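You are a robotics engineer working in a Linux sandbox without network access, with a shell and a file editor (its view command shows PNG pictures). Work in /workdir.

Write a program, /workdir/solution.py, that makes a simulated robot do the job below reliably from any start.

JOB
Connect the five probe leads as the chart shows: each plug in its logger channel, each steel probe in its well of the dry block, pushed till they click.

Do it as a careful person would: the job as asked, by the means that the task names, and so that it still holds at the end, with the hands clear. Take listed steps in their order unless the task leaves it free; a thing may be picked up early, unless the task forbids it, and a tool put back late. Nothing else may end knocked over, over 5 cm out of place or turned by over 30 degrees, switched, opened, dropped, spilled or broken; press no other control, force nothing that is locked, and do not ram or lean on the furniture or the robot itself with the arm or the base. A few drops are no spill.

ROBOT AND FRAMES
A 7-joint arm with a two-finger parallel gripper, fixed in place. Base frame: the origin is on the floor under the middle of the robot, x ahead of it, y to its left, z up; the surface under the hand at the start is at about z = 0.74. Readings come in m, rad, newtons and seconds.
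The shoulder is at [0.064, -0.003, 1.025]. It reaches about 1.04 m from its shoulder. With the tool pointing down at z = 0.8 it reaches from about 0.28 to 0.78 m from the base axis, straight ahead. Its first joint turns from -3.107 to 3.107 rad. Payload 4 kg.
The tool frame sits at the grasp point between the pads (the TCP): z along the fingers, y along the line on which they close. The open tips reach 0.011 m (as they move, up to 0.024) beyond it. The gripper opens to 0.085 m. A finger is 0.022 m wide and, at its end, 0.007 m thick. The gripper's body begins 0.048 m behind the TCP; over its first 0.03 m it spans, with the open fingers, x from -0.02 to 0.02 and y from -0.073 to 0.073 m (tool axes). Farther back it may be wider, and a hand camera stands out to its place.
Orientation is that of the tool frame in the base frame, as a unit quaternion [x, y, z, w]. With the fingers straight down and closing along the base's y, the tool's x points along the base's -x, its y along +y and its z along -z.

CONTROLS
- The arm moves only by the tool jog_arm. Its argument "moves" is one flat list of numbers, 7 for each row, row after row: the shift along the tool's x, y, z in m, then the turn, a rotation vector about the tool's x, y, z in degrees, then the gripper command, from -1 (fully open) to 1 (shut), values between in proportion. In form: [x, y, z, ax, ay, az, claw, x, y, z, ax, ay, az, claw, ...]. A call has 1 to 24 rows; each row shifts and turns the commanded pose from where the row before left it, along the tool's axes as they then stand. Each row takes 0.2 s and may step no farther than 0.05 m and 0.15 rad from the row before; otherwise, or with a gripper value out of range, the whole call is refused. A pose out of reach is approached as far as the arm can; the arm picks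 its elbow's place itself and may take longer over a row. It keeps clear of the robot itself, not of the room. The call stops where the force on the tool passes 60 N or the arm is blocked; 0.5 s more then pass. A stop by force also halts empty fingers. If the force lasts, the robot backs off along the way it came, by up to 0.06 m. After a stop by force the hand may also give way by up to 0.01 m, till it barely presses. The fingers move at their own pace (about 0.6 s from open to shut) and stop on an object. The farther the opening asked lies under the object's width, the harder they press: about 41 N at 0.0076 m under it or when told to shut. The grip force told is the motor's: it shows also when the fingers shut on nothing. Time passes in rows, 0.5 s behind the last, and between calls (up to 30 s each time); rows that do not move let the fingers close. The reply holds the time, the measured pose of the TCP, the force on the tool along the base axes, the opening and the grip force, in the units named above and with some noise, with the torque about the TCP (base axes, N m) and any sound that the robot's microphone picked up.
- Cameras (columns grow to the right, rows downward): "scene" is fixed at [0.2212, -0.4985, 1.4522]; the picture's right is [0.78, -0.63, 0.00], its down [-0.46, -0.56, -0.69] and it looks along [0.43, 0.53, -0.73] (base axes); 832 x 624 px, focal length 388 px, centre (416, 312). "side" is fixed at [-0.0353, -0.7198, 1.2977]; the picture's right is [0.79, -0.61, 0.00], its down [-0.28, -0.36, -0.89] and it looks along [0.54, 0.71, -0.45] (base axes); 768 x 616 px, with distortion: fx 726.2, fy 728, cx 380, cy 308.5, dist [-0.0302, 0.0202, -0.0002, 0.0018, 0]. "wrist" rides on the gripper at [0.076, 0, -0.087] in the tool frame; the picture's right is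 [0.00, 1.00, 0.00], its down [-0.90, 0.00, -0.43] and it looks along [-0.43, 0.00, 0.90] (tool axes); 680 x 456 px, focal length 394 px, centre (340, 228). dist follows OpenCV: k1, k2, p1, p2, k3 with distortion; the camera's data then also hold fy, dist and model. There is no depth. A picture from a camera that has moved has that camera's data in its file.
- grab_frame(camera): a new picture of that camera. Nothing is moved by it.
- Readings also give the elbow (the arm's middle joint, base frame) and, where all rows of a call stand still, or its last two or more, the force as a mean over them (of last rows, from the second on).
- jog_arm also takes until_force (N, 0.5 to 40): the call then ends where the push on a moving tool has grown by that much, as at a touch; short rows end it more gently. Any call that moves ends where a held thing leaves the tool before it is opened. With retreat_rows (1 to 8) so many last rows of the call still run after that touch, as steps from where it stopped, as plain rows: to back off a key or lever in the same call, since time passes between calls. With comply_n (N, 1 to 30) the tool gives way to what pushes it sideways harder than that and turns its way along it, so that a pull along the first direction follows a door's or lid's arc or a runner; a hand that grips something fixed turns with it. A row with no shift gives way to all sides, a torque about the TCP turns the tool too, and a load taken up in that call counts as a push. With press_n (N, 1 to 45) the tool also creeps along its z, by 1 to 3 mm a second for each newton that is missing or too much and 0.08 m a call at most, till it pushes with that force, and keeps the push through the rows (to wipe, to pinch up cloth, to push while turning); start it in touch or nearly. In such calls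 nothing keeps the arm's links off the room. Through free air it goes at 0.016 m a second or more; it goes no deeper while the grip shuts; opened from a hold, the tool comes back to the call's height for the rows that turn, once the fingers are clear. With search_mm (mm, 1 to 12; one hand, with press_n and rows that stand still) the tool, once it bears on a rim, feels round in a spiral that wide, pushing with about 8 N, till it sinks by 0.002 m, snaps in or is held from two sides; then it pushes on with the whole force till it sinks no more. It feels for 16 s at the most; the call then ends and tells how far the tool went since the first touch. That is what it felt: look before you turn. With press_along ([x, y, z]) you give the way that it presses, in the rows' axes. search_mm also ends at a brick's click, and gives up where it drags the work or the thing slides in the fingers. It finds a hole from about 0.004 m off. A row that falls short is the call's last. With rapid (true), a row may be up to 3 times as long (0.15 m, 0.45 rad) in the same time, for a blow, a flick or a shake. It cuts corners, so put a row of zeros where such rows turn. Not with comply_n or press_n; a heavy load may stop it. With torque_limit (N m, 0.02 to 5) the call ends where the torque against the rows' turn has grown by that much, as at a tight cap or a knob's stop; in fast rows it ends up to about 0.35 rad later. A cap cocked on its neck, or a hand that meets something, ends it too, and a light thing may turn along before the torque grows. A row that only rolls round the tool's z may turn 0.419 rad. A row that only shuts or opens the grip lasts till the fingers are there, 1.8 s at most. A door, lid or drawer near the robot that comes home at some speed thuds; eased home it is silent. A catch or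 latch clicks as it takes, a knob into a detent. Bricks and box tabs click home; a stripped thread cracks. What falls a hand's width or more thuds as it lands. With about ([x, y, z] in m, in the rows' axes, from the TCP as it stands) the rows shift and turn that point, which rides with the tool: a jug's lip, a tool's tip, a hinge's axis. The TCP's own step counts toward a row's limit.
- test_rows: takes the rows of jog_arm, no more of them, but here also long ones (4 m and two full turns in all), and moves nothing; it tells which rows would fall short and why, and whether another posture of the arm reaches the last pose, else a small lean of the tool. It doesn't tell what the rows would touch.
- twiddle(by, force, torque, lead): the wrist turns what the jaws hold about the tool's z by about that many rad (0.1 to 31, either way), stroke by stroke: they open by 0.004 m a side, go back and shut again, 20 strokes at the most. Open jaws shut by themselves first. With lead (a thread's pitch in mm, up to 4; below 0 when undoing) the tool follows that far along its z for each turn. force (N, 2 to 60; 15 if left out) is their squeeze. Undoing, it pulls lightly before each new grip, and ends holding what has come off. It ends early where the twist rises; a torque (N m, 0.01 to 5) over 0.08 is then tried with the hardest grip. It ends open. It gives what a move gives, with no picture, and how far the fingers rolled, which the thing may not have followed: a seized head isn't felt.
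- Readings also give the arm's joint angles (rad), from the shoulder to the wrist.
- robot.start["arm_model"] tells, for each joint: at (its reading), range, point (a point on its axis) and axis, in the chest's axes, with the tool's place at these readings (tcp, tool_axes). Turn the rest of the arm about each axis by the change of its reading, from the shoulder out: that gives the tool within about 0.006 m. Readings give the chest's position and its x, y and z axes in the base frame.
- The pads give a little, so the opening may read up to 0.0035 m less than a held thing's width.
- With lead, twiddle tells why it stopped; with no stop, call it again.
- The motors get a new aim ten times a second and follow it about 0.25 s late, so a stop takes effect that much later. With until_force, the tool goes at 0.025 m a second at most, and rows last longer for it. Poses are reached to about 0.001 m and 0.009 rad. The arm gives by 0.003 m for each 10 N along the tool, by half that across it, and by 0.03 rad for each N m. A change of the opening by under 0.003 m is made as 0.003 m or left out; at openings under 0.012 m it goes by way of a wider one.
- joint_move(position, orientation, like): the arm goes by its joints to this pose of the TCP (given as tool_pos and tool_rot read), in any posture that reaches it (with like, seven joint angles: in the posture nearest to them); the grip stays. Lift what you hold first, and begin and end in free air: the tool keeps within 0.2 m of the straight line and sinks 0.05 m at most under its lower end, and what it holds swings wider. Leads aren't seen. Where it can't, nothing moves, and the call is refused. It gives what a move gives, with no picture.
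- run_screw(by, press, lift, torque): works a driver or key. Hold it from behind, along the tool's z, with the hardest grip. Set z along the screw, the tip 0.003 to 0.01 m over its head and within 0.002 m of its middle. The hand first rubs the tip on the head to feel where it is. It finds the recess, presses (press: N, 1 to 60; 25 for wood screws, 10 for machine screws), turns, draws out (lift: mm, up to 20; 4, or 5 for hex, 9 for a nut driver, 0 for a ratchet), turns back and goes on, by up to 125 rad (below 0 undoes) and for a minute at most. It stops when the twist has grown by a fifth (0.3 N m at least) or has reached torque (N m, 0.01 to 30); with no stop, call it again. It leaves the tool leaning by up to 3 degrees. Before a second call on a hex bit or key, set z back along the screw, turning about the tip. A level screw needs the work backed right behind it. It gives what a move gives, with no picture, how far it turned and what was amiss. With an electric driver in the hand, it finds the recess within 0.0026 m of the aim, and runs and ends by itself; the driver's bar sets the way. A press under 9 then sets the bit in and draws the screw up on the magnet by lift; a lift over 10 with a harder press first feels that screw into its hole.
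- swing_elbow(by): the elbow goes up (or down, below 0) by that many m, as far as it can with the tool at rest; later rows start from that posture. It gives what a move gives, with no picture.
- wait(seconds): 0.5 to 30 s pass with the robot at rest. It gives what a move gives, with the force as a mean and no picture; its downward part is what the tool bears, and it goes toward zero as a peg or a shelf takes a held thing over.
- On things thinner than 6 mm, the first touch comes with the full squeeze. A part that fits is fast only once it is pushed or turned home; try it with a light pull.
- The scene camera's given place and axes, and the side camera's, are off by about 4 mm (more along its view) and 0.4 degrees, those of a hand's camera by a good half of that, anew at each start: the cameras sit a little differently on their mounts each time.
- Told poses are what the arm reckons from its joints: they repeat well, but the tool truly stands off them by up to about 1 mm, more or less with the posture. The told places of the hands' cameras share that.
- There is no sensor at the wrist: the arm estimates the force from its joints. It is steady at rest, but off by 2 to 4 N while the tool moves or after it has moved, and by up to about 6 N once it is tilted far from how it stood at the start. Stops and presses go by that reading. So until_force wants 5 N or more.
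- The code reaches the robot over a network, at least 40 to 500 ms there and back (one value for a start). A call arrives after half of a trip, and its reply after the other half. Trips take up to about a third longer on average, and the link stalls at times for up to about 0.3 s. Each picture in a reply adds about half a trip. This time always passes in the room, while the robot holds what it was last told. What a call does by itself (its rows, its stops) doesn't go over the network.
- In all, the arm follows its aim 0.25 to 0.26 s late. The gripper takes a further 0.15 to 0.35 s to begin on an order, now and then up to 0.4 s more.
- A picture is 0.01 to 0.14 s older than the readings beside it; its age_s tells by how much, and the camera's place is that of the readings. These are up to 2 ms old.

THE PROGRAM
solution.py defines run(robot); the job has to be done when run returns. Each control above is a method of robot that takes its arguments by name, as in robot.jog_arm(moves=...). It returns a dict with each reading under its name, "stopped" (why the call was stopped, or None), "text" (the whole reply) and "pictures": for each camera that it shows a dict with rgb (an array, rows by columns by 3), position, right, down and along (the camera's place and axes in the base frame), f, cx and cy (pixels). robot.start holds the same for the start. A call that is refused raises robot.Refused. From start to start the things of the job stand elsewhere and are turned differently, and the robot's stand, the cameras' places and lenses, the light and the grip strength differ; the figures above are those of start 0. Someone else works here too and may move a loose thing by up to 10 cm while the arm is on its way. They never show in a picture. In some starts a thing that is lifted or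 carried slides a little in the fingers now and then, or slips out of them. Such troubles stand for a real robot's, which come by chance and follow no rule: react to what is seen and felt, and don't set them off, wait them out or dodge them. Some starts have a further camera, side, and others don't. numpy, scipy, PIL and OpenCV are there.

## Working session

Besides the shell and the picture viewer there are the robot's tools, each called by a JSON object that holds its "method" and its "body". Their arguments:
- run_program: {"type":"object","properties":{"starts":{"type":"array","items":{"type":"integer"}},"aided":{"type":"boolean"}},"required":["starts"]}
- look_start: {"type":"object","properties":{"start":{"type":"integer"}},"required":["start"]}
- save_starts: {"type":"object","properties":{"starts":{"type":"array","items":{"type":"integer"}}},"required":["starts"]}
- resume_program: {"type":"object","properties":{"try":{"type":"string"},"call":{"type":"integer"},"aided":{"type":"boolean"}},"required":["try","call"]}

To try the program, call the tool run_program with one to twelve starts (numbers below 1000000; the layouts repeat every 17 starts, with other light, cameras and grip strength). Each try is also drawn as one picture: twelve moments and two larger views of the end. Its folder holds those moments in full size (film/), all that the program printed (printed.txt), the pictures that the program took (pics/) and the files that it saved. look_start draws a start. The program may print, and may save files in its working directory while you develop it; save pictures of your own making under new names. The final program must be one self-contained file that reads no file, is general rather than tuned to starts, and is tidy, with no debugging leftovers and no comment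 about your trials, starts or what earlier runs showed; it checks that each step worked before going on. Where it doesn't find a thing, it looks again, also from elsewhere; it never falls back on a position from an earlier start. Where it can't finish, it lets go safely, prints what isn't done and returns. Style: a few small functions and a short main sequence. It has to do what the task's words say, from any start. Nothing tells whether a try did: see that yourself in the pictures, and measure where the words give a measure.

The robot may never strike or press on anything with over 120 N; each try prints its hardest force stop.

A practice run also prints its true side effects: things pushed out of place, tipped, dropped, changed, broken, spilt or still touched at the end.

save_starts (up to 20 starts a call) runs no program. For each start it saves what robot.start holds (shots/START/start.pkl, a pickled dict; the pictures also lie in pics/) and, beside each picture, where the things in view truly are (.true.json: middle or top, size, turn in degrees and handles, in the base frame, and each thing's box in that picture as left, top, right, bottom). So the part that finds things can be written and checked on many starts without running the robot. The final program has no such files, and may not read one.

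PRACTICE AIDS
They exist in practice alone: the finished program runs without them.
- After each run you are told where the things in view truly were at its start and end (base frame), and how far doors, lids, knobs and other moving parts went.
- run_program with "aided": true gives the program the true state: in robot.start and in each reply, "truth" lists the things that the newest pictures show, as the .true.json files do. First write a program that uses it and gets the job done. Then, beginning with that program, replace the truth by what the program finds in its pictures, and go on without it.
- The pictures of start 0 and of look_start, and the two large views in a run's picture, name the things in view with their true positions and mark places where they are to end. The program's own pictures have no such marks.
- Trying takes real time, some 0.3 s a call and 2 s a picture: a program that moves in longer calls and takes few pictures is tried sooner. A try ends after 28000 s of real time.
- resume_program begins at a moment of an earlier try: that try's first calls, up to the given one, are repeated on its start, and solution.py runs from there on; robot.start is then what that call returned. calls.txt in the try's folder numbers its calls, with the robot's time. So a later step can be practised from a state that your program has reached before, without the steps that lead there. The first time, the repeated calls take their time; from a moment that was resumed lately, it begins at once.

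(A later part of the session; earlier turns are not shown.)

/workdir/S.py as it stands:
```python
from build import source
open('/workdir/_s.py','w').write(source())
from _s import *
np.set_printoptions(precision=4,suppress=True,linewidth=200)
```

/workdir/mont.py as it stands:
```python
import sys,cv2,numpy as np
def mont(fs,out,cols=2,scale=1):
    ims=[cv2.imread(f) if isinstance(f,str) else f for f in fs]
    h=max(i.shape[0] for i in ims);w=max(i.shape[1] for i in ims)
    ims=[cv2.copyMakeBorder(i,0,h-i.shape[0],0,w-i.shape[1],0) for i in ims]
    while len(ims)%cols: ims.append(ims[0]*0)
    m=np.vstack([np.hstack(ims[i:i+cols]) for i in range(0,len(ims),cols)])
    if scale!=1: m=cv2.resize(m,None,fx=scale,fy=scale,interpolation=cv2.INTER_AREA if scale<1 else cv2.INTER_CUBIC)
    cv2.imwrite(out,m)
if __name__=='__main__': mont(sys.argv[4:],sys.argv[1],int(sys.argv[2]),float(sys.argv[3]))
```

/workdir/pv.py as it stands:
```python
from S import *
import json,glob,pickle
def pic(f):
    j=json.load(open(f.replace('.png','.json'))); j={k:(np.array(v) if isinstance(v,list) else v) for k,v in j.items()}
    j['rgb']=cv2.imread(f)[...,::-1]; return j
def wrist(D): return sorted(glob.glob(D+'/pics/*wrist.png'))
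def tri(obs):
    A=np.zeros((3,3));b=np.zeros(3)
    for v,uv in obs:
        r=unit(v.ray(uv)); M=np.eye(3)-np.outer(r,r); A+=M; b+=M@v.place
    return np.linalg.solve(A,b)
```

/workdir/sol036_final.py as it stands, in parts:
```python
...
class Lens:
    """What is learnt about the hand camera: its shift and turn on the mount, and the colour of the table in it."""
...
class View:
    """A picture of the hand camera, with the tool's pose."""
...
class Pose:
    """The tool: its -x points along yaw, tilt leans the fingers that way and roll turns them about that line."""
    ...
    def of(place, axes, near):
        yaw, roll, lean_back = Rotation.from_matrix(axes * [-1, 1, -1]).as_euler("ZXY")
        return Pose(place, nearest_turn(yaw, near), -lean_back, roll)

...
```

{"method": "run_program", "body": {"starts": [78,79,80,81,82,83,84,85,86,87,88,89]}}

```text
start 78: the program ran to its end; ended at 1150 s after 559 calls; force stops 0; side effects: none; picture: runs/036_start78/film.png
truly, at the start (base frame, m): red lead middle [0.506, 0.207, 0.743]; red plug middle [0.38, 0.175, 0.747], turned -67.0 degrees; red probe middle [0.381, 0.132, 0.747], turned -67.0 degrees; yellow lead middle [0.478, -0.385, 0.743]; yellow plug middle [0.368, -0.314, 0.747], turned -114.0 degrees; yellow probe middle [0.338, -0.345, 0.747], turned -114.0 degrees; green lead middle [0.469, 0.423, 0.743]; green plug middle [0.34, 0.405, 0.747], turned -73.0 degrees; green probe middle [0.337, 0.363, 0.747], turned -73.0 degrees; blue lead middle [0.628, -0.457, 0.743]; blue plug middle [0.507, -0.408, 0.748], turned -103.0 degrees; blue probe middle [0.483, -0.443, 0.747], turned -103.0 degrees; white lead middle [0.628, 0.33, 0.743]; white plug middle [0.498, 0.322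, 0.747], turned -78.0 degrees; white probe middle [0.492, 0.28, 0.747], turned -78.0 degrees; probe logger middle [0.496, 0.056, 0.783], turned -92.0 degrees
truly, at the end (base frame, m): red lead middle [0.367, -0.005, 0.762]; red plug middle [0.435, 0.138, 0.782], turned -92.0 degrees; red probe middle [0.445, -0.175, 0.782], turned 74.0 degrees; yellow lead middle [0.341, 0.002, 0.759]; yellow plug middle [0.433, 0.098, 0.782], turned 89.0 degrees; yellow probe middle [0.466, -0.098, 0.782], turned 75.0 degrees; green lead middle [0.357, -0.084, 0.764]; green plug middle [0.431, 0.058, 0.782], turned -92.0 degrees; green probe middle [0.424, -0.253, 0.782], turned 74.0 degrees; blue lead middle [0.336, -0.046, 0.764]; blue plug middle [0.43, 0.019, 0.782], turned -92.0 degrees; blue probe middle [0.456, -0.137, 0.782], turned 75.0 degrees; white lead middle [0.33, -0.109, 0.758]; white plug middle [0.428, -0.021, 0.782], turned -92.0 degrees; white probe middle [0.435, -0.214, 0.782], turned 75.0 degrees; dry block middle [0.494, -0.189, 0.791], turned -105.0 degrees
All five leads are connected.

start 79: the program ran to its end; ended at 1294 s after 601 calls; force stops 0; side effects: none; picture: runs/036_start79/film.png
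truly, at the start (base frame, m): red lead middle [0.83, 0.245, 0.743]; red plug middle [0.709, 0.288, 0.747], turned -107.0 degrees; red probe middle [0.683, 0.254, 0.747], turned -107.0 degrees; yellow lead middle [0.797, -0.293, 0.743]; yellow plug middle [0.669, -0.268, 0.747], turned -92.0 degrees; yellow probe middle [0.652, -0.307, 0.747], turned -92.0 degrees; green lead middle [0.771, 0.435, 0.744]; green plug middle [0.644, 0.464, 0.747], turned -94.0 degrees; green probe middle [0.625, 0.425, 0.747], turned -94.0 degrees; blue lead middle [0.575, -0.259, 0.743]; blue plug middle [0.459, -0.23, 0.747], turned -54.0 degrees; blue probe middle [0.471, -0.271, 0.747], turned -54.0 degrees; white lead middle [0.691, 0.404, 0.743]; white plug middle [0.562, 0.38, 0.747], turned -70.0 degrees; white probe middle [0.562, 0.337, 0.747], turned -70.0 degrees
truly, at the end (base frame, m): red lead middle [0.524, 0.008, 0.766]; red plug middle [0.576, 0.163, 0.782], turned 96.0 degrees; red probe middle [0.616, -0.143, 0.782], turned -85.0 degrees; yellow lead middle [0.49, 0.02, 0.759]; yellow plug middle [0.58, 0.123, 0.782], turned -85.0 degrees; yellow probe middle [0.606, -0.063, 0.782], turned 97.0 degrees; green lead middle [0.517, -0.075, 0.774]; green plug middle [0.583, 0.083, 0.782], turned 95.0 degrees; green probe middle [0.625, -0.222, 0.782], turned 97.0 degrees; blue lead middle [0.497, -0.055, 0.753]; blue plug middle [0.586, 0.044, 0.782], turned -86.0 degrees; blue probe middle [0.612, -0.103, 0.782], turned 97.0 degrees; white lead middle [0.499, -0.103, 0.758]; white plug middle [0.59, 0.003, 0.782], turned 96.0 degrees; white probe middle [0.621, -0.182, 0.782], turned 97.0 degrees; dry block middle [0.666, -0.137, 0.791], turned -83.0 degrees
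All five leads are connected.

start 80: the program ran to its end; ended at 1799 s after 786 calls; force stops 0; side effects: none; picture: runs/036_start80/film.png
truly, at the start (base frame, m): red lead middle [0.278, 0.539, 0.745]; red plug middle [0.235, 0.45, 0.747], turned -49.0 degrees; red probe middle [0.25, 0.41, 0.747], turned -49.0 degrees; yellow lead middle [0.662, 0.154, 0.743]; yellow plug middle [0.541, 0.105, 0.747], turned -60.0 degrees; yellow probe middle [0.547, 0.063, 0.747], turned -60.0 degrees; green lead middle [0.21, 0.749, 0.743]; green plug middle [0.112, 0.663, 0.747], turned -39.0 degrees; green probe middle [0.134, 0.625, 0.747], turned -39.0 degrees; blue lead middle [0.744, 0.183, 0.744]; blue plug middle [0.643, 0.103, 0.747], turned -47.0 degrees; blue probe middle [0.661, 0.061, 0.747], turned -42.0 degrees; white lead middle [0.381, 0.713, 0.743]; white plug middle [0.256, 0.675, 0.747], turned -64.0 degrees; white probe middle [0.259, 0.633, 0.747], turned -64.0 degrees; probe logger middle [0.383, 0.436, 0.783], turned -46.0 degrees
truly, at the end (base frame, m): red lead middle [0.33, 0.269, 0.757]; red plug middle [0.281, 0.448, 0.782], turned -45.0 degrees; red probe middle [0.511, 0.248, 0.782], turned 136.0 degrees; yellow lead middle [0.303, 0.285, 0.766]; yellow plug middle [0.308, 0.419, 0.783], turned 134.0 degrees; yellow probe middle [0.453, 0.304, 0.782], turned 136.0 degrees; green lead middle [0.391, 0.232, 0.766]; green plug middle [0.336, 0.39, 0.782], turned 135.0 degrees; green probe middle [0.568, 0.193, 0.782], turned 136.0 degrees; blue lead middle [0.349, 0.231, 0.755]; blue plug middle [0.363, 0.36, 0.782], turned 136.0 degrees; blue probe middle [0.482, 0.276, 0.782], turned 136.0 degrees;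 white lead middle [0.395, 0.201, 0.762]; white plug middle [0.392, 0.333, 0.782], turned -44.0 degrees; white probe middle [0.539, 0.221, 0.782], turned 136.0 degrees; dry block middle [0.545, 0.284, 0.791], turned -44.0 degrees
Trying again: the fingers did not get down to the yellow lead.
Trying again: the fingers did not get down to the yellow lead.
Trying again: an end of the yellow lead cannot be taken where it was seen.
Trying again: the fingers did not get down to the yellow lead.
Trying again: an end of the yellow lead cannot be taken where it was seen.
Trying again: an end of the yellow lead cannot be taken where it was seen.
Trying again: the fingers did not get down to the yellow lead.
All five leads are connected.

start 81: the program ran to its end; ended at 1300 s after 576 calls; force stops 0; side effects: none; picture: runs/036_start81/film.png
truly, at the start (base frame, m): red lead middle [0.473, 0.13, 0.743]; red plug middle [0.349, 0.092, 0.747], turned -65.0 degrees; red probe middle [0.352, 0.049, 0.747], turned -65.0 degrees; yellow lead middle [0.457, -0.282, 0.812]; yellow plug middle [0.379, -0.28, 0.747], turned -79.0 degrees; yellow probe middle [0.372, -0.322, 0.747], turned -79.0 degrees; green lead middle [0.487, 0.33, 0.743]; green plug middle [0.359, 0.355, 0.747], turned -92.0 degrees; green probe middle [0.342, 0.316, 0.747], turned -92.0 degrees; blue lead middle [0.48, -0.4, 0.743]; blue plug middle [0.351, -0.38, 0.747], turned -90.0 degrees; blue probe middle [0.336, -0.42, 0.747], turned -90.0 degrees; white lead middle [0.472, 0.197, 0.743]; white plug middle [0.366, 0.218, 0.747], turned -125.0 degrees; white probe middle [0.331, 0.194, 0.747], turned -125.0 degrees; probe logger middle [0.484, -0.004, 0.783], turned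 -87.0 degrees
truly, at the end (base frame, m): red lead middle [0.356, -0.096, 0.758]; red plug middle [0.414, 0.072, 0.782], turned 93.0 degrees; red probe middle [0.464, -0.237, 0.782], turned -80.0 degrees; yellow lead middle [0.375, -0.093, 0.764]; yellow plug middle [0.416, 0.032, 0.782], turned 92.0 degrees; yellow probe middle [0.451, -0.158, 0.782], turned 99.0 degrees; green lead middle [0.354, -0.17, 0.769]; green plug middle [0.419, -0.008, 0.782], turned 93.0 degrees; green probe middle [0.476, -0.316, 0.782], turned 99.0 degrees; blue lead middle [0.324, -0.166, 0.762]; blue plug middle [0.42, -0.048, 0.782], turned 93.0 degrees; blue probe middle [0.457, -0.198, 0.782], turned 99.0 degrees; white lead middle [0.376, -0.208, 0.772]; white plug middle [0.423, -0.087, 0.782], turned 93.0 degrees; white probe middle [0.469, -0.277, 0.782], turned 99.0 degrees; dry block middle [0.513, -0.229, 0.791], turned -81.0 degrees
All five leads are connected.

start 82: the program ran to its end; ended at 1142 s after 551 calls; force stops 0; side effects: none; picture: runs/036_start82/film.png
truly, at the start (base frame, m): red lead middle [0.621, 0.209, 0.743]; red plug middle [0.491, 0.23, 0.747], turned -90.0 degrees; red probe middle [0.476, 0.19, 0.747], turned -90.0 degrees; yellow lead middle [0.688, -0.367, 0.743]; yellow plug middle [0.563, -0.328, 0.747], turned -98.0 degrees; yellow probe middle [0.542, -0.366, 0.747], turned -98.0 degrees; green lead middle [0.678, 0.343, 0.743]; green plug middle [0.55, 0.386, 0.747], turned -102.0 degrees; green probe middle [0.537, 0.348, 0.747], turned -97.0 degrees; blue lead middle [0.555, -0.269, 0.794]; blue plug middle [0.449, -0.275, 0.747], turned -74.0 degrees; blue probe middle [0.445, -0.318, 0.747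], turned -74.0 degrees; white lead middle [0.73, 0.273, 0.744]; white plug middle [0.619, 0.296, 0.747], turned -83.0 degrees; white probe middle [0.571, 0.264, 0.747], turned -90.0 degrees; dry block middle [0.614, -0.179, 0.791], turned -92.0 degrees
truly, at the end (base frame, m): red lead middle [0.437, -0.037, 0.762]; red plug middle [0.503, 0.128, 0.782], turned 95.0 degrees; red probe middle [0.563, -0.177, 0.782], turned 87.0 degrees; yellow lead middle [0.43, -0.018, 0.762]; yellow plug middle [0.504, 0.089, 0.782], turned 94.0 degrees; yellow probe middle [0.567, -0.097, 0.782], turned 87.0 degrees; green lead middle [0.448, -0.105, 0.778]; green plug middle [0.507, 0.049, 0.782], turned 93.0 degrees; green probe middle [0.561, -0.257, 0.782], turned 87.0 degrees; blue lead middle [0.418, -0.056, 0.755]; blue plug middle [0.51, 0.009, 0.781], turned -40.0 degrees; blue probe middle [0.565, -0.137, 0.782], turned 88.0 degrees; white lead middle [0.435, -0.135, 0.758]; white plug middle [0.512, -0.031, 0.782], turned -87.0 degrees; white probe middle [0.562, -0.217, 0.782], turned 87.0 degrees; dry block middle [0.614, -0.179, 0.791], turned -92.0 degrees
All five leads are connected.

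start 83: the program ran to its end; ended at 1206 s after 582 calls; force stops 0; side effects: none; picture: runs/036_start83/film.png
truly, at the start (base frame, m): red lead middle [0.499, 0.142, 0.804]; red plug middle [0.432, 0.206, 0.747], turned -118.0 degrees; red probe middle [0.4, 0.177, 0.747], turned -118.0 degrees; yellow lead middle [0.496, -0.314, 0.743]; yellow plug middle [0.363, -0.319, 0.747], turned -74.0 degrees; yellow probe middle [0.36, -0.362, 0.747], turned -74.0 degrees; green lead middle [0.615, 0.397, 0.743]; green plug middle [0.484, 0.398, 0.747], turned -82.0 degrees; green probe middle [0.475, 0.356, 0.747], turned -82.0 degrees; blue lead middle [0.644, -0.461, 0.743]; blue plug middle [0.527, -0.403, 0.747], turned -108.0 degrees; blue probe middle [0.5, -0.436, 0.747], turned -108.0 degrees; white lead middle [0.624, 0.26, 0.743]; white plug middle [0.499, 0.296, 0.747], turned -97.0 degrees; white probe middle [0.479, 0.258, 0.747], turned -97.0 degrees; probe logger middle [0.52, 0.057, 0.783], turned -86.0 degrees
truly, at the end (base frame, m): red lead middle [0.352, -0.009, 0.757]; red plug middle [0.449, 0.132, 0.781], turned 96.0 degrees; red probe middle [0.418, -0.172, 0.782], turned 83.0 degrees; yellow lead middle [0.33, 0.013, 0.759]; yellow plug middle [0.453, 0.092, 0.782], turned 94.0 degrees; yellow probe middle [0.427, -0.092, 0.782], turned 83.0 degrees; green lead middle [0.356, -0.091, 0.78]; green plug middle [0.454, 0.053, 0.782], turned -87.0 degrees; green probe middle [0.409, -0.251, 0.782], turned 83.0 degrees; blue lead middle [0.327, -0.056, 0.761]; blue plug middle [0.456, 0.012, 0.782], turned 95.0 degrees; blue probe middle [0.423, -0.132, 0.782], turned 83.0 degrees; white lead middle [0.338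, -0.107, 0.762]; white plug middle [0.46, -0.027, 0.782], turned -86.0 degrees; white probe middle [0.414, -0.212, 0.782], turned 83.0 degrees; dry block middle [0.468, -0.178, 0.791], turned -97.0 degrees
Trying again: an end of the green lead cannot be taken where it was seen.
All five leads are connected.

start 84: the program ran to its end; ended at 1181 s after 545 calls; force stops 0; side effects: none; picture: runs/036_start84/film.png
truly, at the start (base frame, m): red lead middle [0.261, 0.533, 0.797]; red plug middle [0.208, 0.463, 0.747], turned -38.0 degrees; red probe middle [0.231, 0.426, 0.747], turned -38.0 degrees; yellow lead middle [0.632, 0.267, 0.743]; yellow plug middle [0.54, 0.172, 0.747], turned -30.0 degrees; yellow probe middle [0.567, 0.139, 0.747], turned -30.0 degrees; green lead middle [0.279, 0.803, 0.743]; green plug middle [0.149, 0.787, 0.747], turned -74.0 degrees; green probe middle [0.145, 0.744, 0.747], turned -74.0 degrees; blue lead middle [0.761, 0.11, 0.743]; blue plug middle [0.635, 0.075, 0.747], turned -66.0 degrees; blue probe middle [0.638, 0.032, 0.747], turned -66.0 degrees; white lead middle [0.265, 0.635, 0.743]; white plug middle [0.156, 0.563, 0.747], turned -48.0 degrees; white probe middle [0.172, 0.523, 0.747], turned -48.0 degrees; probe logger middle [0.345, 0.486, 0.783], turned -41.0 degrees
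truly, at the end (base frame, m): red lead middle [0.313, 0.36, 0.762]; red plug middle [0.242, 0.489, 0.782], turned -40.0 degrees; red probe middle [0.487, 0.3, 0.782], turned 141.0 degrees; yellow lead middle [0.282, 0.328, 0.758]; yellow plug middle [0.272, 0.462, 0.782], turned -41.0 degrees; yellow probe middle [0.426, 0.352, 0.782], turned 140.0 degrees; green lead middle [0.371, 0.283, 0.77]; green plug middle [0.302, 0.437, 0.782], turned -41.0 degrees; green probe middle [0.549, 0.25, 0.782], turned 140.0 degrees; blue lead middle [0.324, 0.279, 0.762]; blue plug middle [0.332, 0.41, 0.782], turned 139.0 degrees; blue probe middle [0.456, 0.326, 0.782], turned 140.0 degrees; white lead middle [0.374, 0.248, 0.755]; white plug middle [0.363, 0.384, 0.782], turned 140.0 degrees; white probe middle [0.518, 0.275, 0.782], turned 140.0 degrees; dry block middle [0.519, 0.339, 0.791], turned -39.0 degrees
All five leads are connected.

start 85: the program ran to its end; ended at 1381 s after 569 calls; force stops 0; side effects: none; picture: runs/036_start85/film.png
truly, at the start (base frame, m): red lead middle [0.407, 0.29, 0.761]; red plug middle [0.341, 0.211, 0.747], turned -68.0 degrees; red probe middle [0.342, 0.169, 0.747], turned -68.0 degrees; yellow lead middle [0.568, -0.25, 0.743]; yellow plug middle [0.442, -0.216, 0.747], turned -96.0 degrees; yellow probe middle [0.422, -0.254, 0.747], turned -96.0 degrees; green lead middle [0.565, 0.433, 0.743]; green plug middle [0.448, 0.491, 0.747], turned -107.0 degrees; green probe middle [0.422, 0.457, 0.747], turned -107.0 degrees; blue lead middle [0.64, -0.376, 0.743]; blue plug middle [0.511, -0.353, 0.747], turned -91.0 degrees; blue probe middle [0.495, -0.393, 0.747], turned -91.0 degrees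; white lead middle [0.452, 0.444, 0.748]; white plug middle [0.343, 0.381, 0.747], turned -58.0 degrees; white probe middle [0.351, 0.339, 0.747], turned -58.0 degrees; dry block middle [0.493, -0.077, 0.791], turned -89.0 degrees
truly, at the end (base frame, m): red lead middle [0.35, 0.075, 0.766]; red plug middle [0.386, 0.233, 0.782], turned 92.0 degrees; red probe middle [0.443, -0.078, 0.782], turned 91.0 degrees; yellow lead middle [0.308, 0.085, 0.757]; yellow plug middle [0.387, 0.193, 0.782], turned 93.0 degrees; yellow probe middle [0.441, 0.002, 0.782], turned 91.0 degrees; green lead middle [0.338, -0.002, 0.786]; green plug middle [0.387, 0.153, 0.782], turned -89.0 degrees; green probe middle [0.445, -0.158, 0.782], turned 91.0 degrees; blue lead middle [0.312, -0.007, 0.771]; blue plug middle [0.388, 0.113, 0.782], turned 92.0 degrees; blue probe middle [0.442, -0.038, 0.782], turned -89.0 degrees; white lead middle [0.327, -0.032, 0.754]; white plug middle [0.39, 0.073, 0.782], turned -88.0 degrees; white probe middle [0.444, -0.118, 0.782], turned 91.0 degrees; dry block middle [0.493, -0.077, 0.791], turned -89.0 degrees
All five leads are connected.

start 86: the program ran to its end; ended at 1152 s after 526 calls; force stops 0; side effects: none; picture: runs/036_start86/film.png
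truly, at the start (base frame, m): red lead middle [0.26, 0.52, 0.743]; red plug middle [0.246, 0.405, 0.747], turned -20.0 degrees; red probe middle [0.278, 0.377, 0.747], turned -20.0 degrees; yellow lead middle [0.629, 0.172, 0.743]; yellow plug middle [0.496, 0.177, 0.747], turned -77.0 degrees; yellow probe middle [0.49, 0.135, 0.747], turned -77.0 degrees; green lead middle [0.224, 0.711, 0.744]; green plug middle [0.099, 0.672, 0.747], turned -65.0 degrees; green probe middle [0.104, 0.628, 0.747], turned -62.0 degrees; blue lead middle [0.795, 0.08, 0.743]; blue plug middle [0.671, 0.039, 0.747], turned -63.0 degrees; blue probe middle [0.675, -0.004, 0.747], turned -63.0 degrees; white lead middle [0.251, 0.665, 0.744]; white plug middle [0.151, 0.585, 0.747], turned -39.0 degrees; white probe middle [0.168, 0.541, 0.747], turned -42.0 degrees; dry block middle [0.551, 0.29, 0.791], turned -46.0 degrees
truly, at the end (base frame, m): red lead middle [0.338, 0.301, 0.772]; red plug middle [0.273, 0.447, 0.782], turned 141.0 degrees; red probe middle [0.515, 0.255, 0.782], turned -45.0 degrees; yellow lead middle [0.314, 0.288, 0.757]; yellow plug middle [0.304, 0.421, 0.782], turned -39.0 degrees; yellow probe middle [0.459, 0.313, 0.782], turned 134.0 degrees; green lead middle [0.403, 0.233, 0.765]; green plug middle [0.334, 0.394, 0.782], turned -38.0 degrees; green probe middle [0.571, 0.198, 0.782], turned 134.0 degrees; blue lead middle [0.357, 0.24, 0.757]; blue plug middle [0.365, 0.369, 0.782], turned -40.0 degrees; blue probe middle [0.487, 0.284, 0.782], turned 134.0 degrees; white lead middle [0.403, 0.208, 0.756]; white plug middle [0.396, 0.344, 0.782], turned -39.0 degrees; white probe middle [0.543, 0.227, 0.782], turned 134.0 degrees; probe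 logger middle [0.377, 0.446, 0.783], turned -40.0 degrees
All five leads are connected.

start 87: the program ran to its end; ended at 1456 s after 655 calls; force stops 0; side effects: none; picture: runs/036_start87/film.png
truly, at the start (base frame, m): red lead middle [0.597, 0.175, 0.743]; red plug middle [0.477, 0.226, 0.747], turned -104.0 degrees; red probe middle [0.452, 0.19, 0.747], turned -104.0 degrees; yellow lead middle [0.505, -0.372, 0.743]; yellow plug middle [0.381, -0.338, 0.747], turned -102.0 degrees; yellow probe middle [0.358, -0.374, 0.747], turned -102.0 degrees; green lead middle [0.47, 0.41, 0.743]; green plug middle [0.348, 0.362, 0.747], turned -60.0 degrees; green probe middle [0.355, 0.32, 0.747], turned -60.0 degrees; blue lead middle [0.692, -0.48, 0.743]; blue plug middle [0.57, -0.431, 0.747], turned -103.0 degrees; blue probe middle [0.547, -0.467, 0.747], turned -103.0 degrees; white lead middle [0.478, 0.251, 0.743]; white plug middle [0.364, 0.239, 0.747], turned -100.0 degrees; white probe middle [0.341, 0.203, 0.747], turned -100.0 degrees; dry block middle [0.486, -0.19, 0.791], turned -95.0 degrees
truly, at the end (base frame, m): red lead middle [0.383, -0.021, 0.768]; red plug middle [0.467, 0.127, 0.782], turned 80.0 degrees; red probe middle [0.436, -0.186, 0.782], turned 85.0 degrees; yellow lead middle [0.35, 0.039, 0.775]; yellow plug middle [0.458, 0.089, 0.782], turned -101.0 degrees; yellow probe middle [0.441, -0.106, 0.782], turned 85.0 degrees; green lead middle [0.376, -0.097, 0.768]; green plug middle [0.451, 0.049, 0.782], turned -101.0 degrees; green probe middle [0.43, -0.266, 0.782], turned 85.0 degrees; blue lead middle [0.334, -0.057, 0.752]; blue plug middle [0.445, 0.009, 0.781], turned 81.0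 degrees; blue probe middle [0.439, -0.146, 0.782], turned 85.0 degrees; white lead middle [0.402, -0.122, 0.765]; white plug middle [0.436, -0.029, 0.782], turned -102.0 degrees; white probe middle [0.433, -0.226, 0.782], turned 85.0 degrees; dry block middle [0.486, -0.19, 0.791], turned -95.0 degrees
Trying again: the arm did not get through (stopped in row 8: the held thing left the tool; the commanded pose is now the measured one).
Trying again: the red probe has slid too far in the fingers.
All five leads are connected.

start 88: the program ran to its end; ended at 1119 s after 572 calls; force stops 0; side effects: none; picture: runs/036_start88/film.png
truly, at the start (base frame, m): red lead middle [0.326, 0.441, 0.744]; red plug middle [0.29, 0.352, 0.747], turned -57.0 degrees; red probe middle [0.299, 0.311, 0.747], turned -57.0 degrees; yellow lead middle [0.849, 0.26, 0.743]; yellow plug middle [0.73, 0.206, 0.747], turned -57.0 degrees; yellow probe middle [0.739, 0.164, 0.747], turned -57.0 degrees; green lead middle [0.267, 0.526, 0.743]; green plug middle [0.16, 0.451, 0.747], turned -46.0 degrees; green probe middle [0.177, 0.411, 0.747], turned -46.0 degrees; blue lead middle [0.904, 0.157, 0.743]; blue plug middle [0.777, 0.126, 0.747], turned -67.0 degrees; blue probe middle [0.778, 0.083, 0.747], turned -67.0 degrees; white lead middle [0.215, 0.701, 0.743]; white plug middle [0.165, 0.581, 0.747], turned -14.0 degrees; white probe middle [0.2, 0.556, 0.747], turned -14.0 degrees
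truly, at the end (base frame, m): red lead middle [0.376, 0.295, 0.756]; red plug middle [0.338, 0.451, 0.782], turned -46.0 degrees; red probe middle [0.507, 0.199, 0.782], turned 121.0 degrees; yellow lead middle [0.325, 0.286, 0.756]; yellow plug middle [0.365, 0.422, 0.782], turned 134.0 degrees; yellow probe middle [0.466, 0.267, 0.782], turned 121.0 degrees; green lead middle [0.409, 0.224, 0.761]; green plug middle [0.392, 0.393, 0.782], turned 132.0 degrees; green probe middle [0.549, 0.13, 0.782], turned 121.0 degrees; blue lead middle [0.355, 0.239, 0.759]; blue plug middle [0.42, 0.364, 0.782], turned 134.0 degrees; blue probe middle [0.487, 0.233, 0.782], turned 121.0 degrees; white lead middle [0.395, 0.196, 0.764]; white plug middle [0.448, 0.335, 0.782], turned 133.0 degrees; white probe middle [0.527, 0.164, 0.782], turned 121.0 degrees; probe logger middle [0.44, 0.438, 0.783], turned -47.0 degrees
All five leads are connected.

start 89: the program ran to its end; ended at 1240 s after 588 calls; force stops 0; side effects: none; picture: runs/036_start89/film.png
truly, at the start (base frame, m): red lead middle [0.494, 0.196, 0.743]; red plug middle [0.363, 0.193, 0.747], turned -80.0 degrees; red probe middle [0.355, 0.151, 0.747], turned -80.0 degrees; yellow lead middle [0.502, -0.364, 0.743]; yellow plug middle [0.371, -0.357, 0.747], turned -84.0 degrees; yellow probe middle [0.36, -0.399, 0.747], turned -84.0 degrees; green lead middle [0.602, 0.412, 0.743]; green plug middle [0.471, 0.405, 0.747], turned -78.0 degrees; green probe middle [0.464, 0.363, 0.747], turned -78.0 degrees; blue lead middle [0.656, -0.466, 0.743]; blue plug middle [0.528, -0.44, 0.747], turned -93.0 degrees; blue probe middle [0.511, -0.48, 0.747], turned -93.0 degrees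; white lead middle [0.456, 0.345, 0.743]; white plug middle [0.33, 0.31, 0.747], turned -66.0 degrees; white probe middle [0.333, 0.268, 0.747], turned -66.0 degrees; dry block middle [0.484, -0.181, 0.791], turned -94.0 degrees
truly, at the end (base frame, m): red lead middle [0.359, -0.02, 0.763]; red plug middle [0.437, 0.128, 0.782], turned -83.0 degrees; red probe middle [0.433, -0.177, 0.782], turned 85.0 degrees; yellow lead middle [0.417, -0.04, 0.765]; yellow plug middle [0.441, 0.088, 0.781], turned 98.0 degrees; yellow probe middle [0.439, -0.097, 0.782], turned 85.0 degrees; green lead middle [0.363, -0.1, 0.788]; green plug middle [0.447, 0.049, 0.782], turned -83.0 degrees; green probe middle [0.427, -0.256, 0.782], turned 85.0 degrees; blue lead middle [0.332, -0.056, 0.756]; blue plug middle [0.452, 0.009, 0.782], turned -82.0 degrees; blue probe middle [0.437, -0.137, 0.782], turned 85.0 degrees; white lead middle [0.338, -0.092, 0.768]; white plug middle [0.457, -0.031, 0.782], turned -85.0 degrees; white probe middle [0.431, -0.217, 0.782], turned 85.0 degrees; dry block middle [0.484, -0.181, 0.791], turned -94.0 degrees
All five leads are connected.
```

```bash
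cd /workdir && md5sum solution.py; ls runs/036_start82 runs/036_start82/film; ls runs/036_start82/pics | tail -4; cat pm.py; cat > endf.py <<'E'
import sys,glob,cv2
from mont import mont
ims=[]
for D in sys.argv[1:]:
    fs=sorted(glob.glob(D+'/pics/*wrist.png'))
    for f in fs[-2:]:
        im=cv2.imread(f)[:340].copy(); cv2.putText(im,D.split('_')[-1],(5,25),0,0.8,(0,255,255),2); ims.append(im)
mont(ims,'v/a.png',4,0.6)
E
python3 endf.py runs/036_start*
```

```text
91aceccf6b206354ac29f72e416dd990  solution.py
runs/036_start82:
calls.txt
film
film.png
pics
printed.txt
solution.py

runs/036_start82/film:
00_0s.png
01_54s.png
02_91s.png
03_127s.png
04_174s.png
05_257s.png
06_321s.png
07_470s.png
08_584s.png
09_738s.png
10_1034s.png
11_1142s.png
595_wrist.json
595_wrist.png
598_wrist.json
598_wrist.png
import sys,glob,cv2
from mont import mont
# pm.py run cols scale n1 n2 ... : montage of the n-th grabbed pictures
D=sys.argv[1]; fs=sorted((f for f in glob.glob(D+"/pics/*.png") if "/000_" not in f),key=lambda f:int(f.split("/")[-1].split("_")[0]))
ims=[]
for n in sys.argv[4:]:
    im=cv2.imread(fs[int(n)-1]); 
    if im.shape[0]!=456: im=cv2.resize(im,None,fx=456/im.shape[0],fy=456/im.shape[0],interpolation=cv2.INTER_AREA)
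    cv2.putText(im,n,(5,25),0,0.8,(0,255,255),2); ims.append(im)
mont(ims,'v/a.png',int(sys.argv[2]),float(sys.argv[3]))
```

View /workdir/v/a.png

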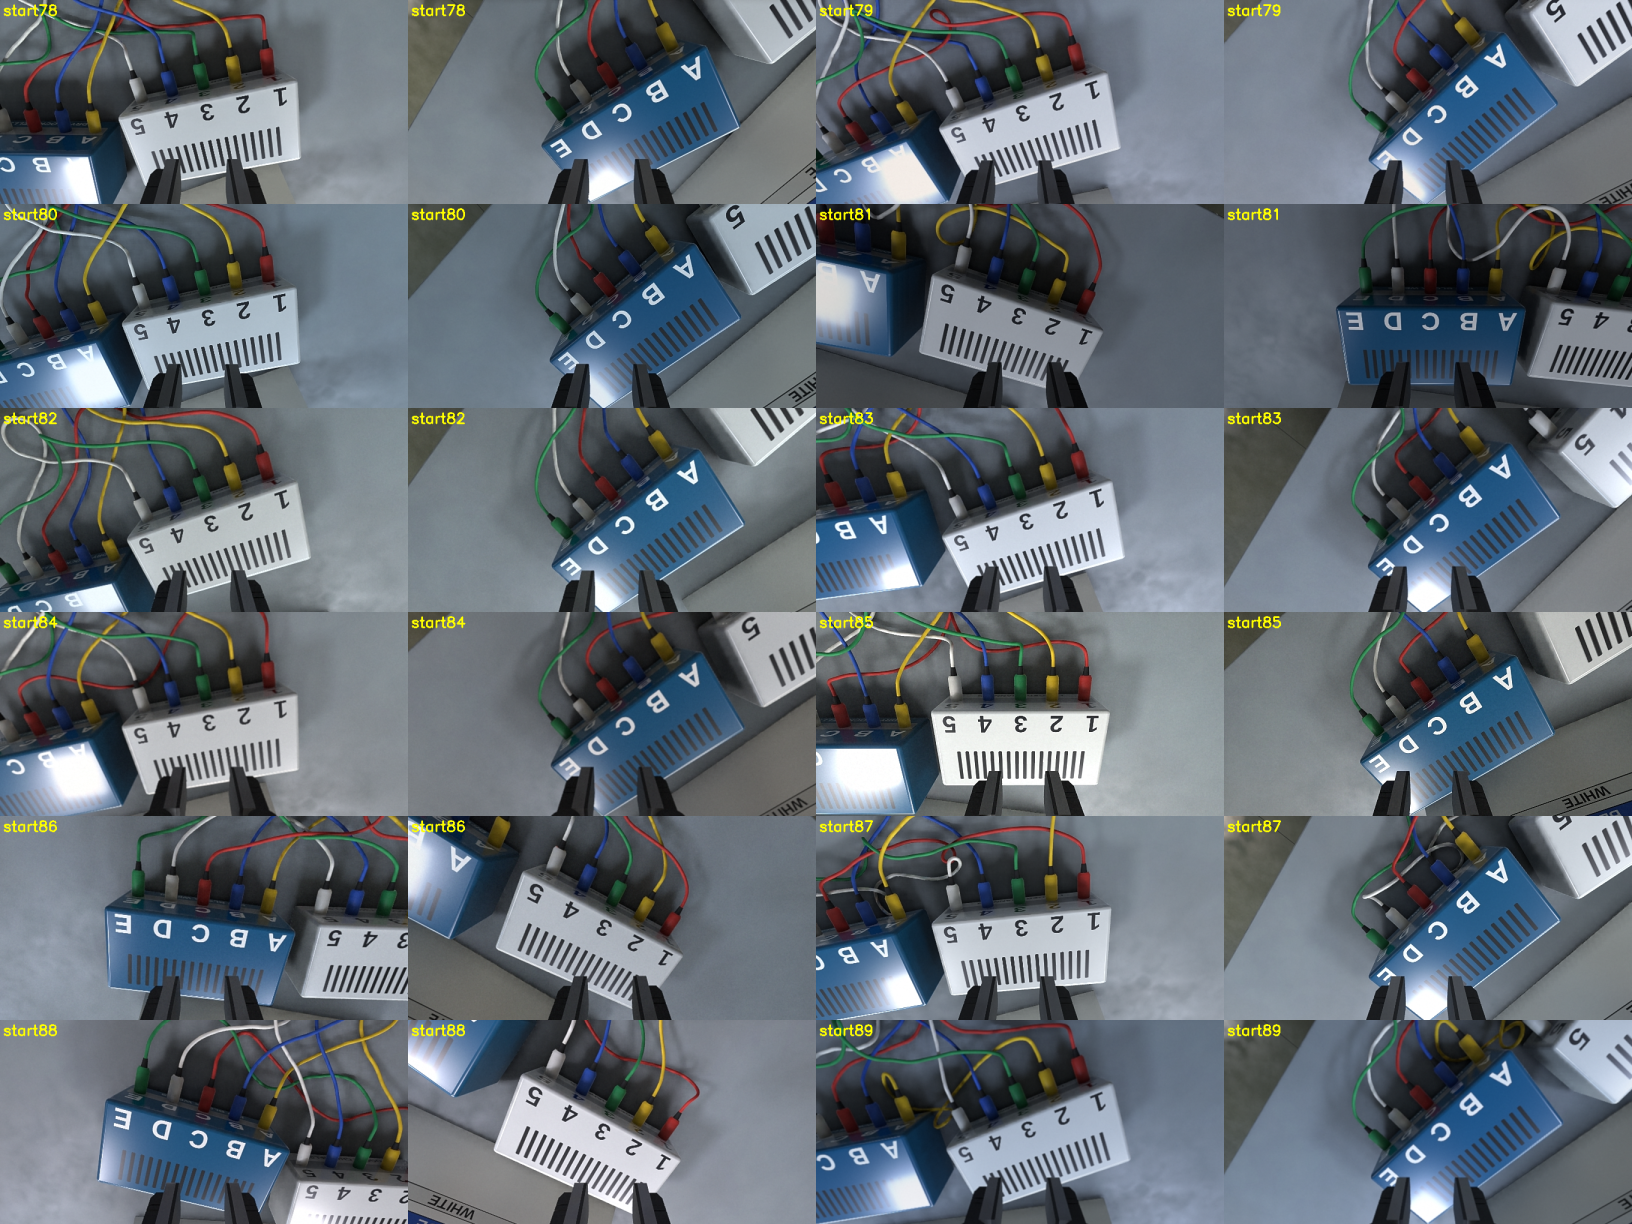

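```bash
cd /workdir && python3 - <<'E'
import cv2
im=cv2.imread('runs/036_start82/pics/595_wrist.png')[40:240,180:520]
cv2.imwrite('v/b.png',cv2.resize(im,None,fx=3,fy=3,interpolation=cv2.INTER_CUBIC))
E
head -5 runs/036_start80/calls.txt | cut -c1-220; grep -n -i "stop" runs/036_start80/calls.txt | cut -c1-200 | head -30; ls runs/036_start80/pics/*.png | wc -l
```

```text
1 1.4 s jog_arm
2 3.9 s joint_move
3 5.4 s jog_arm
4 5.7 s grab_frame
5 8.0 s jog_arm
192
```

View /workdir/v/b.png

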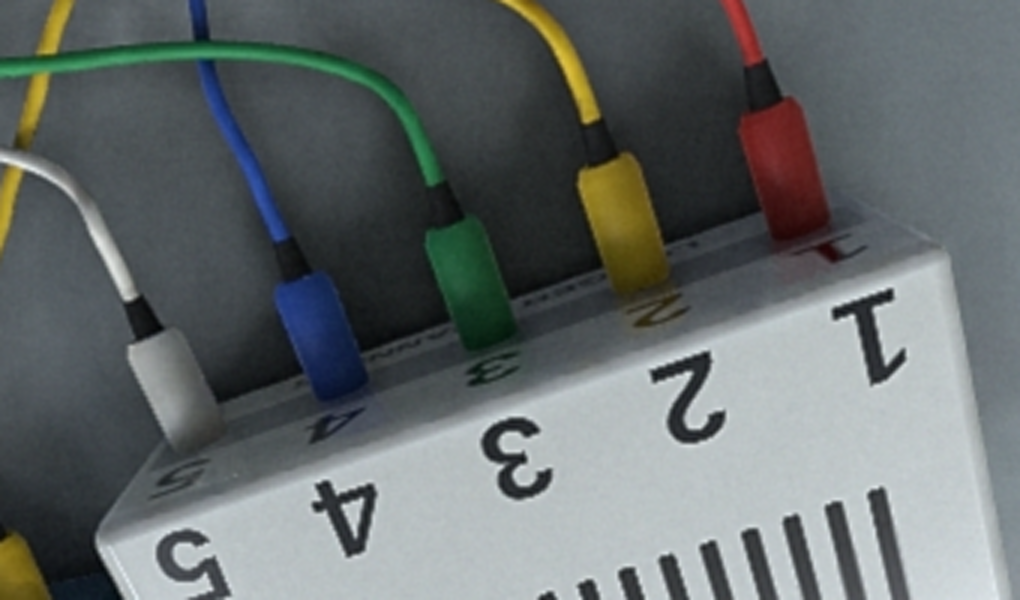

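```bash
cd /workdir && python3 - <<'E'
from pv import *
fs=sorted((f for f in glob.glob('runs/036_start80/pics/*.png') if '/000_' not in f),key=lambda f:int(f.split('/')[-1].split('_')[0]))
L=Lens(np.zeros(6),np.ones(3)); out=[]
for i,f in enumerate(fs):
    v=View(pic(f),L,0.02); P=Pose.of(v.tool_place,v.tool_axes,0)
    if 0.85<P.place[2]<0.915 and not 0.858<P.place[2]<0.868: out.append(f"{i+1}:({P.place[0]:.3f},{P.place[1]:.3f},{P.place[2]:.3f}) y{P.yaw:.1f} t{P.tilt:.2f}")
print(' | '.join(out))
E
```

```text
6:(0.477,0.210,0.900) y0.1 t0.11 | 9:(0.312,0.367,0.900) y0.6 t0.10 | 16:(0.269,0.423,0.878) y-2.4 t0.14 | 17:(0.247,0.406,0.906) y-2.4 t0.14 | 25:(0.689,0.008,0.876) y-0.5 t0.14 | 38:(0.679,0.077,0.875) y-2.3 t0.13 | 46:(0.622,0.037,0.876) y-0.2 t0.14 | 59:(0.149,0.642,0.877) y-2.3 t0.14 | 67:(0.652,0.005,0.878) y-0.1 t0.14 | 80:(0.283,0.643,0.878) y-2.7 t0.11 | 88:(0.629,-0.002,0.876) y-0.5 t0.14 | 101:(0.555,0.061,0.878) y-2.6 t-0.00 | 102:(0.576,0.073,0.878) y-2.7 t0.00 | 110:(0.565,0.095,0.875) y-2.6 t0.00 | 118:(0.569,0.097,0.881) y-2.6 t0.15 | 119:(0.556,0.090,0.880) y0.6 t0.14 | 120:(0.571,0.098,0.879) y-2.6 t0.14 | 121:(0.556,0.090,0.880) y0.6 t0.14 | 129:(0.557,0.059,0.879) y-2.6 t0.00 | 137:(0.543,0.081,0.879) y-2.5 t0.00 | 138:(0.537,0.079,0.879) y0.6 t0.14 | 139:(0.544,0.082,0.878) y-2.5 t0.00 | 140:(0.539,0.078,0.879) y0.6 t0.14 | 148:(0.579,0.070,0.876) y-2.6 t0.00 | 149:(0.571,0.066,0.878) y0.5 t0.14 | 150:(0.582,0.071,0.879) y-2.6 t0.01 | 151:(0.571,0.066,0.878) y0.6 t0.14 | 159:(0.558,0.092,0.878) y0.6 t0.14 | 167:(0.572,0.065,0.876) y-2.6 t-0.00 | 168:(0.570,0.062,0.878) y0.5 t0.00 | 169:(0.572,0.065,0.878) y-2.6 t0.00 | 172:(0.571,0.063,0.869) y-2.6 t0.00 | 174:(0.694,0.034,0.877) y-2.5 t0.14 | 182:(0.634,0.083,0.876) y-0.2 t0.14
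```

```bash
cd /workdir && python3 pm.py runs/036_start80 3 0.8 102 110 118 121 129 137 148 159 169
```

```text
(no output)
```

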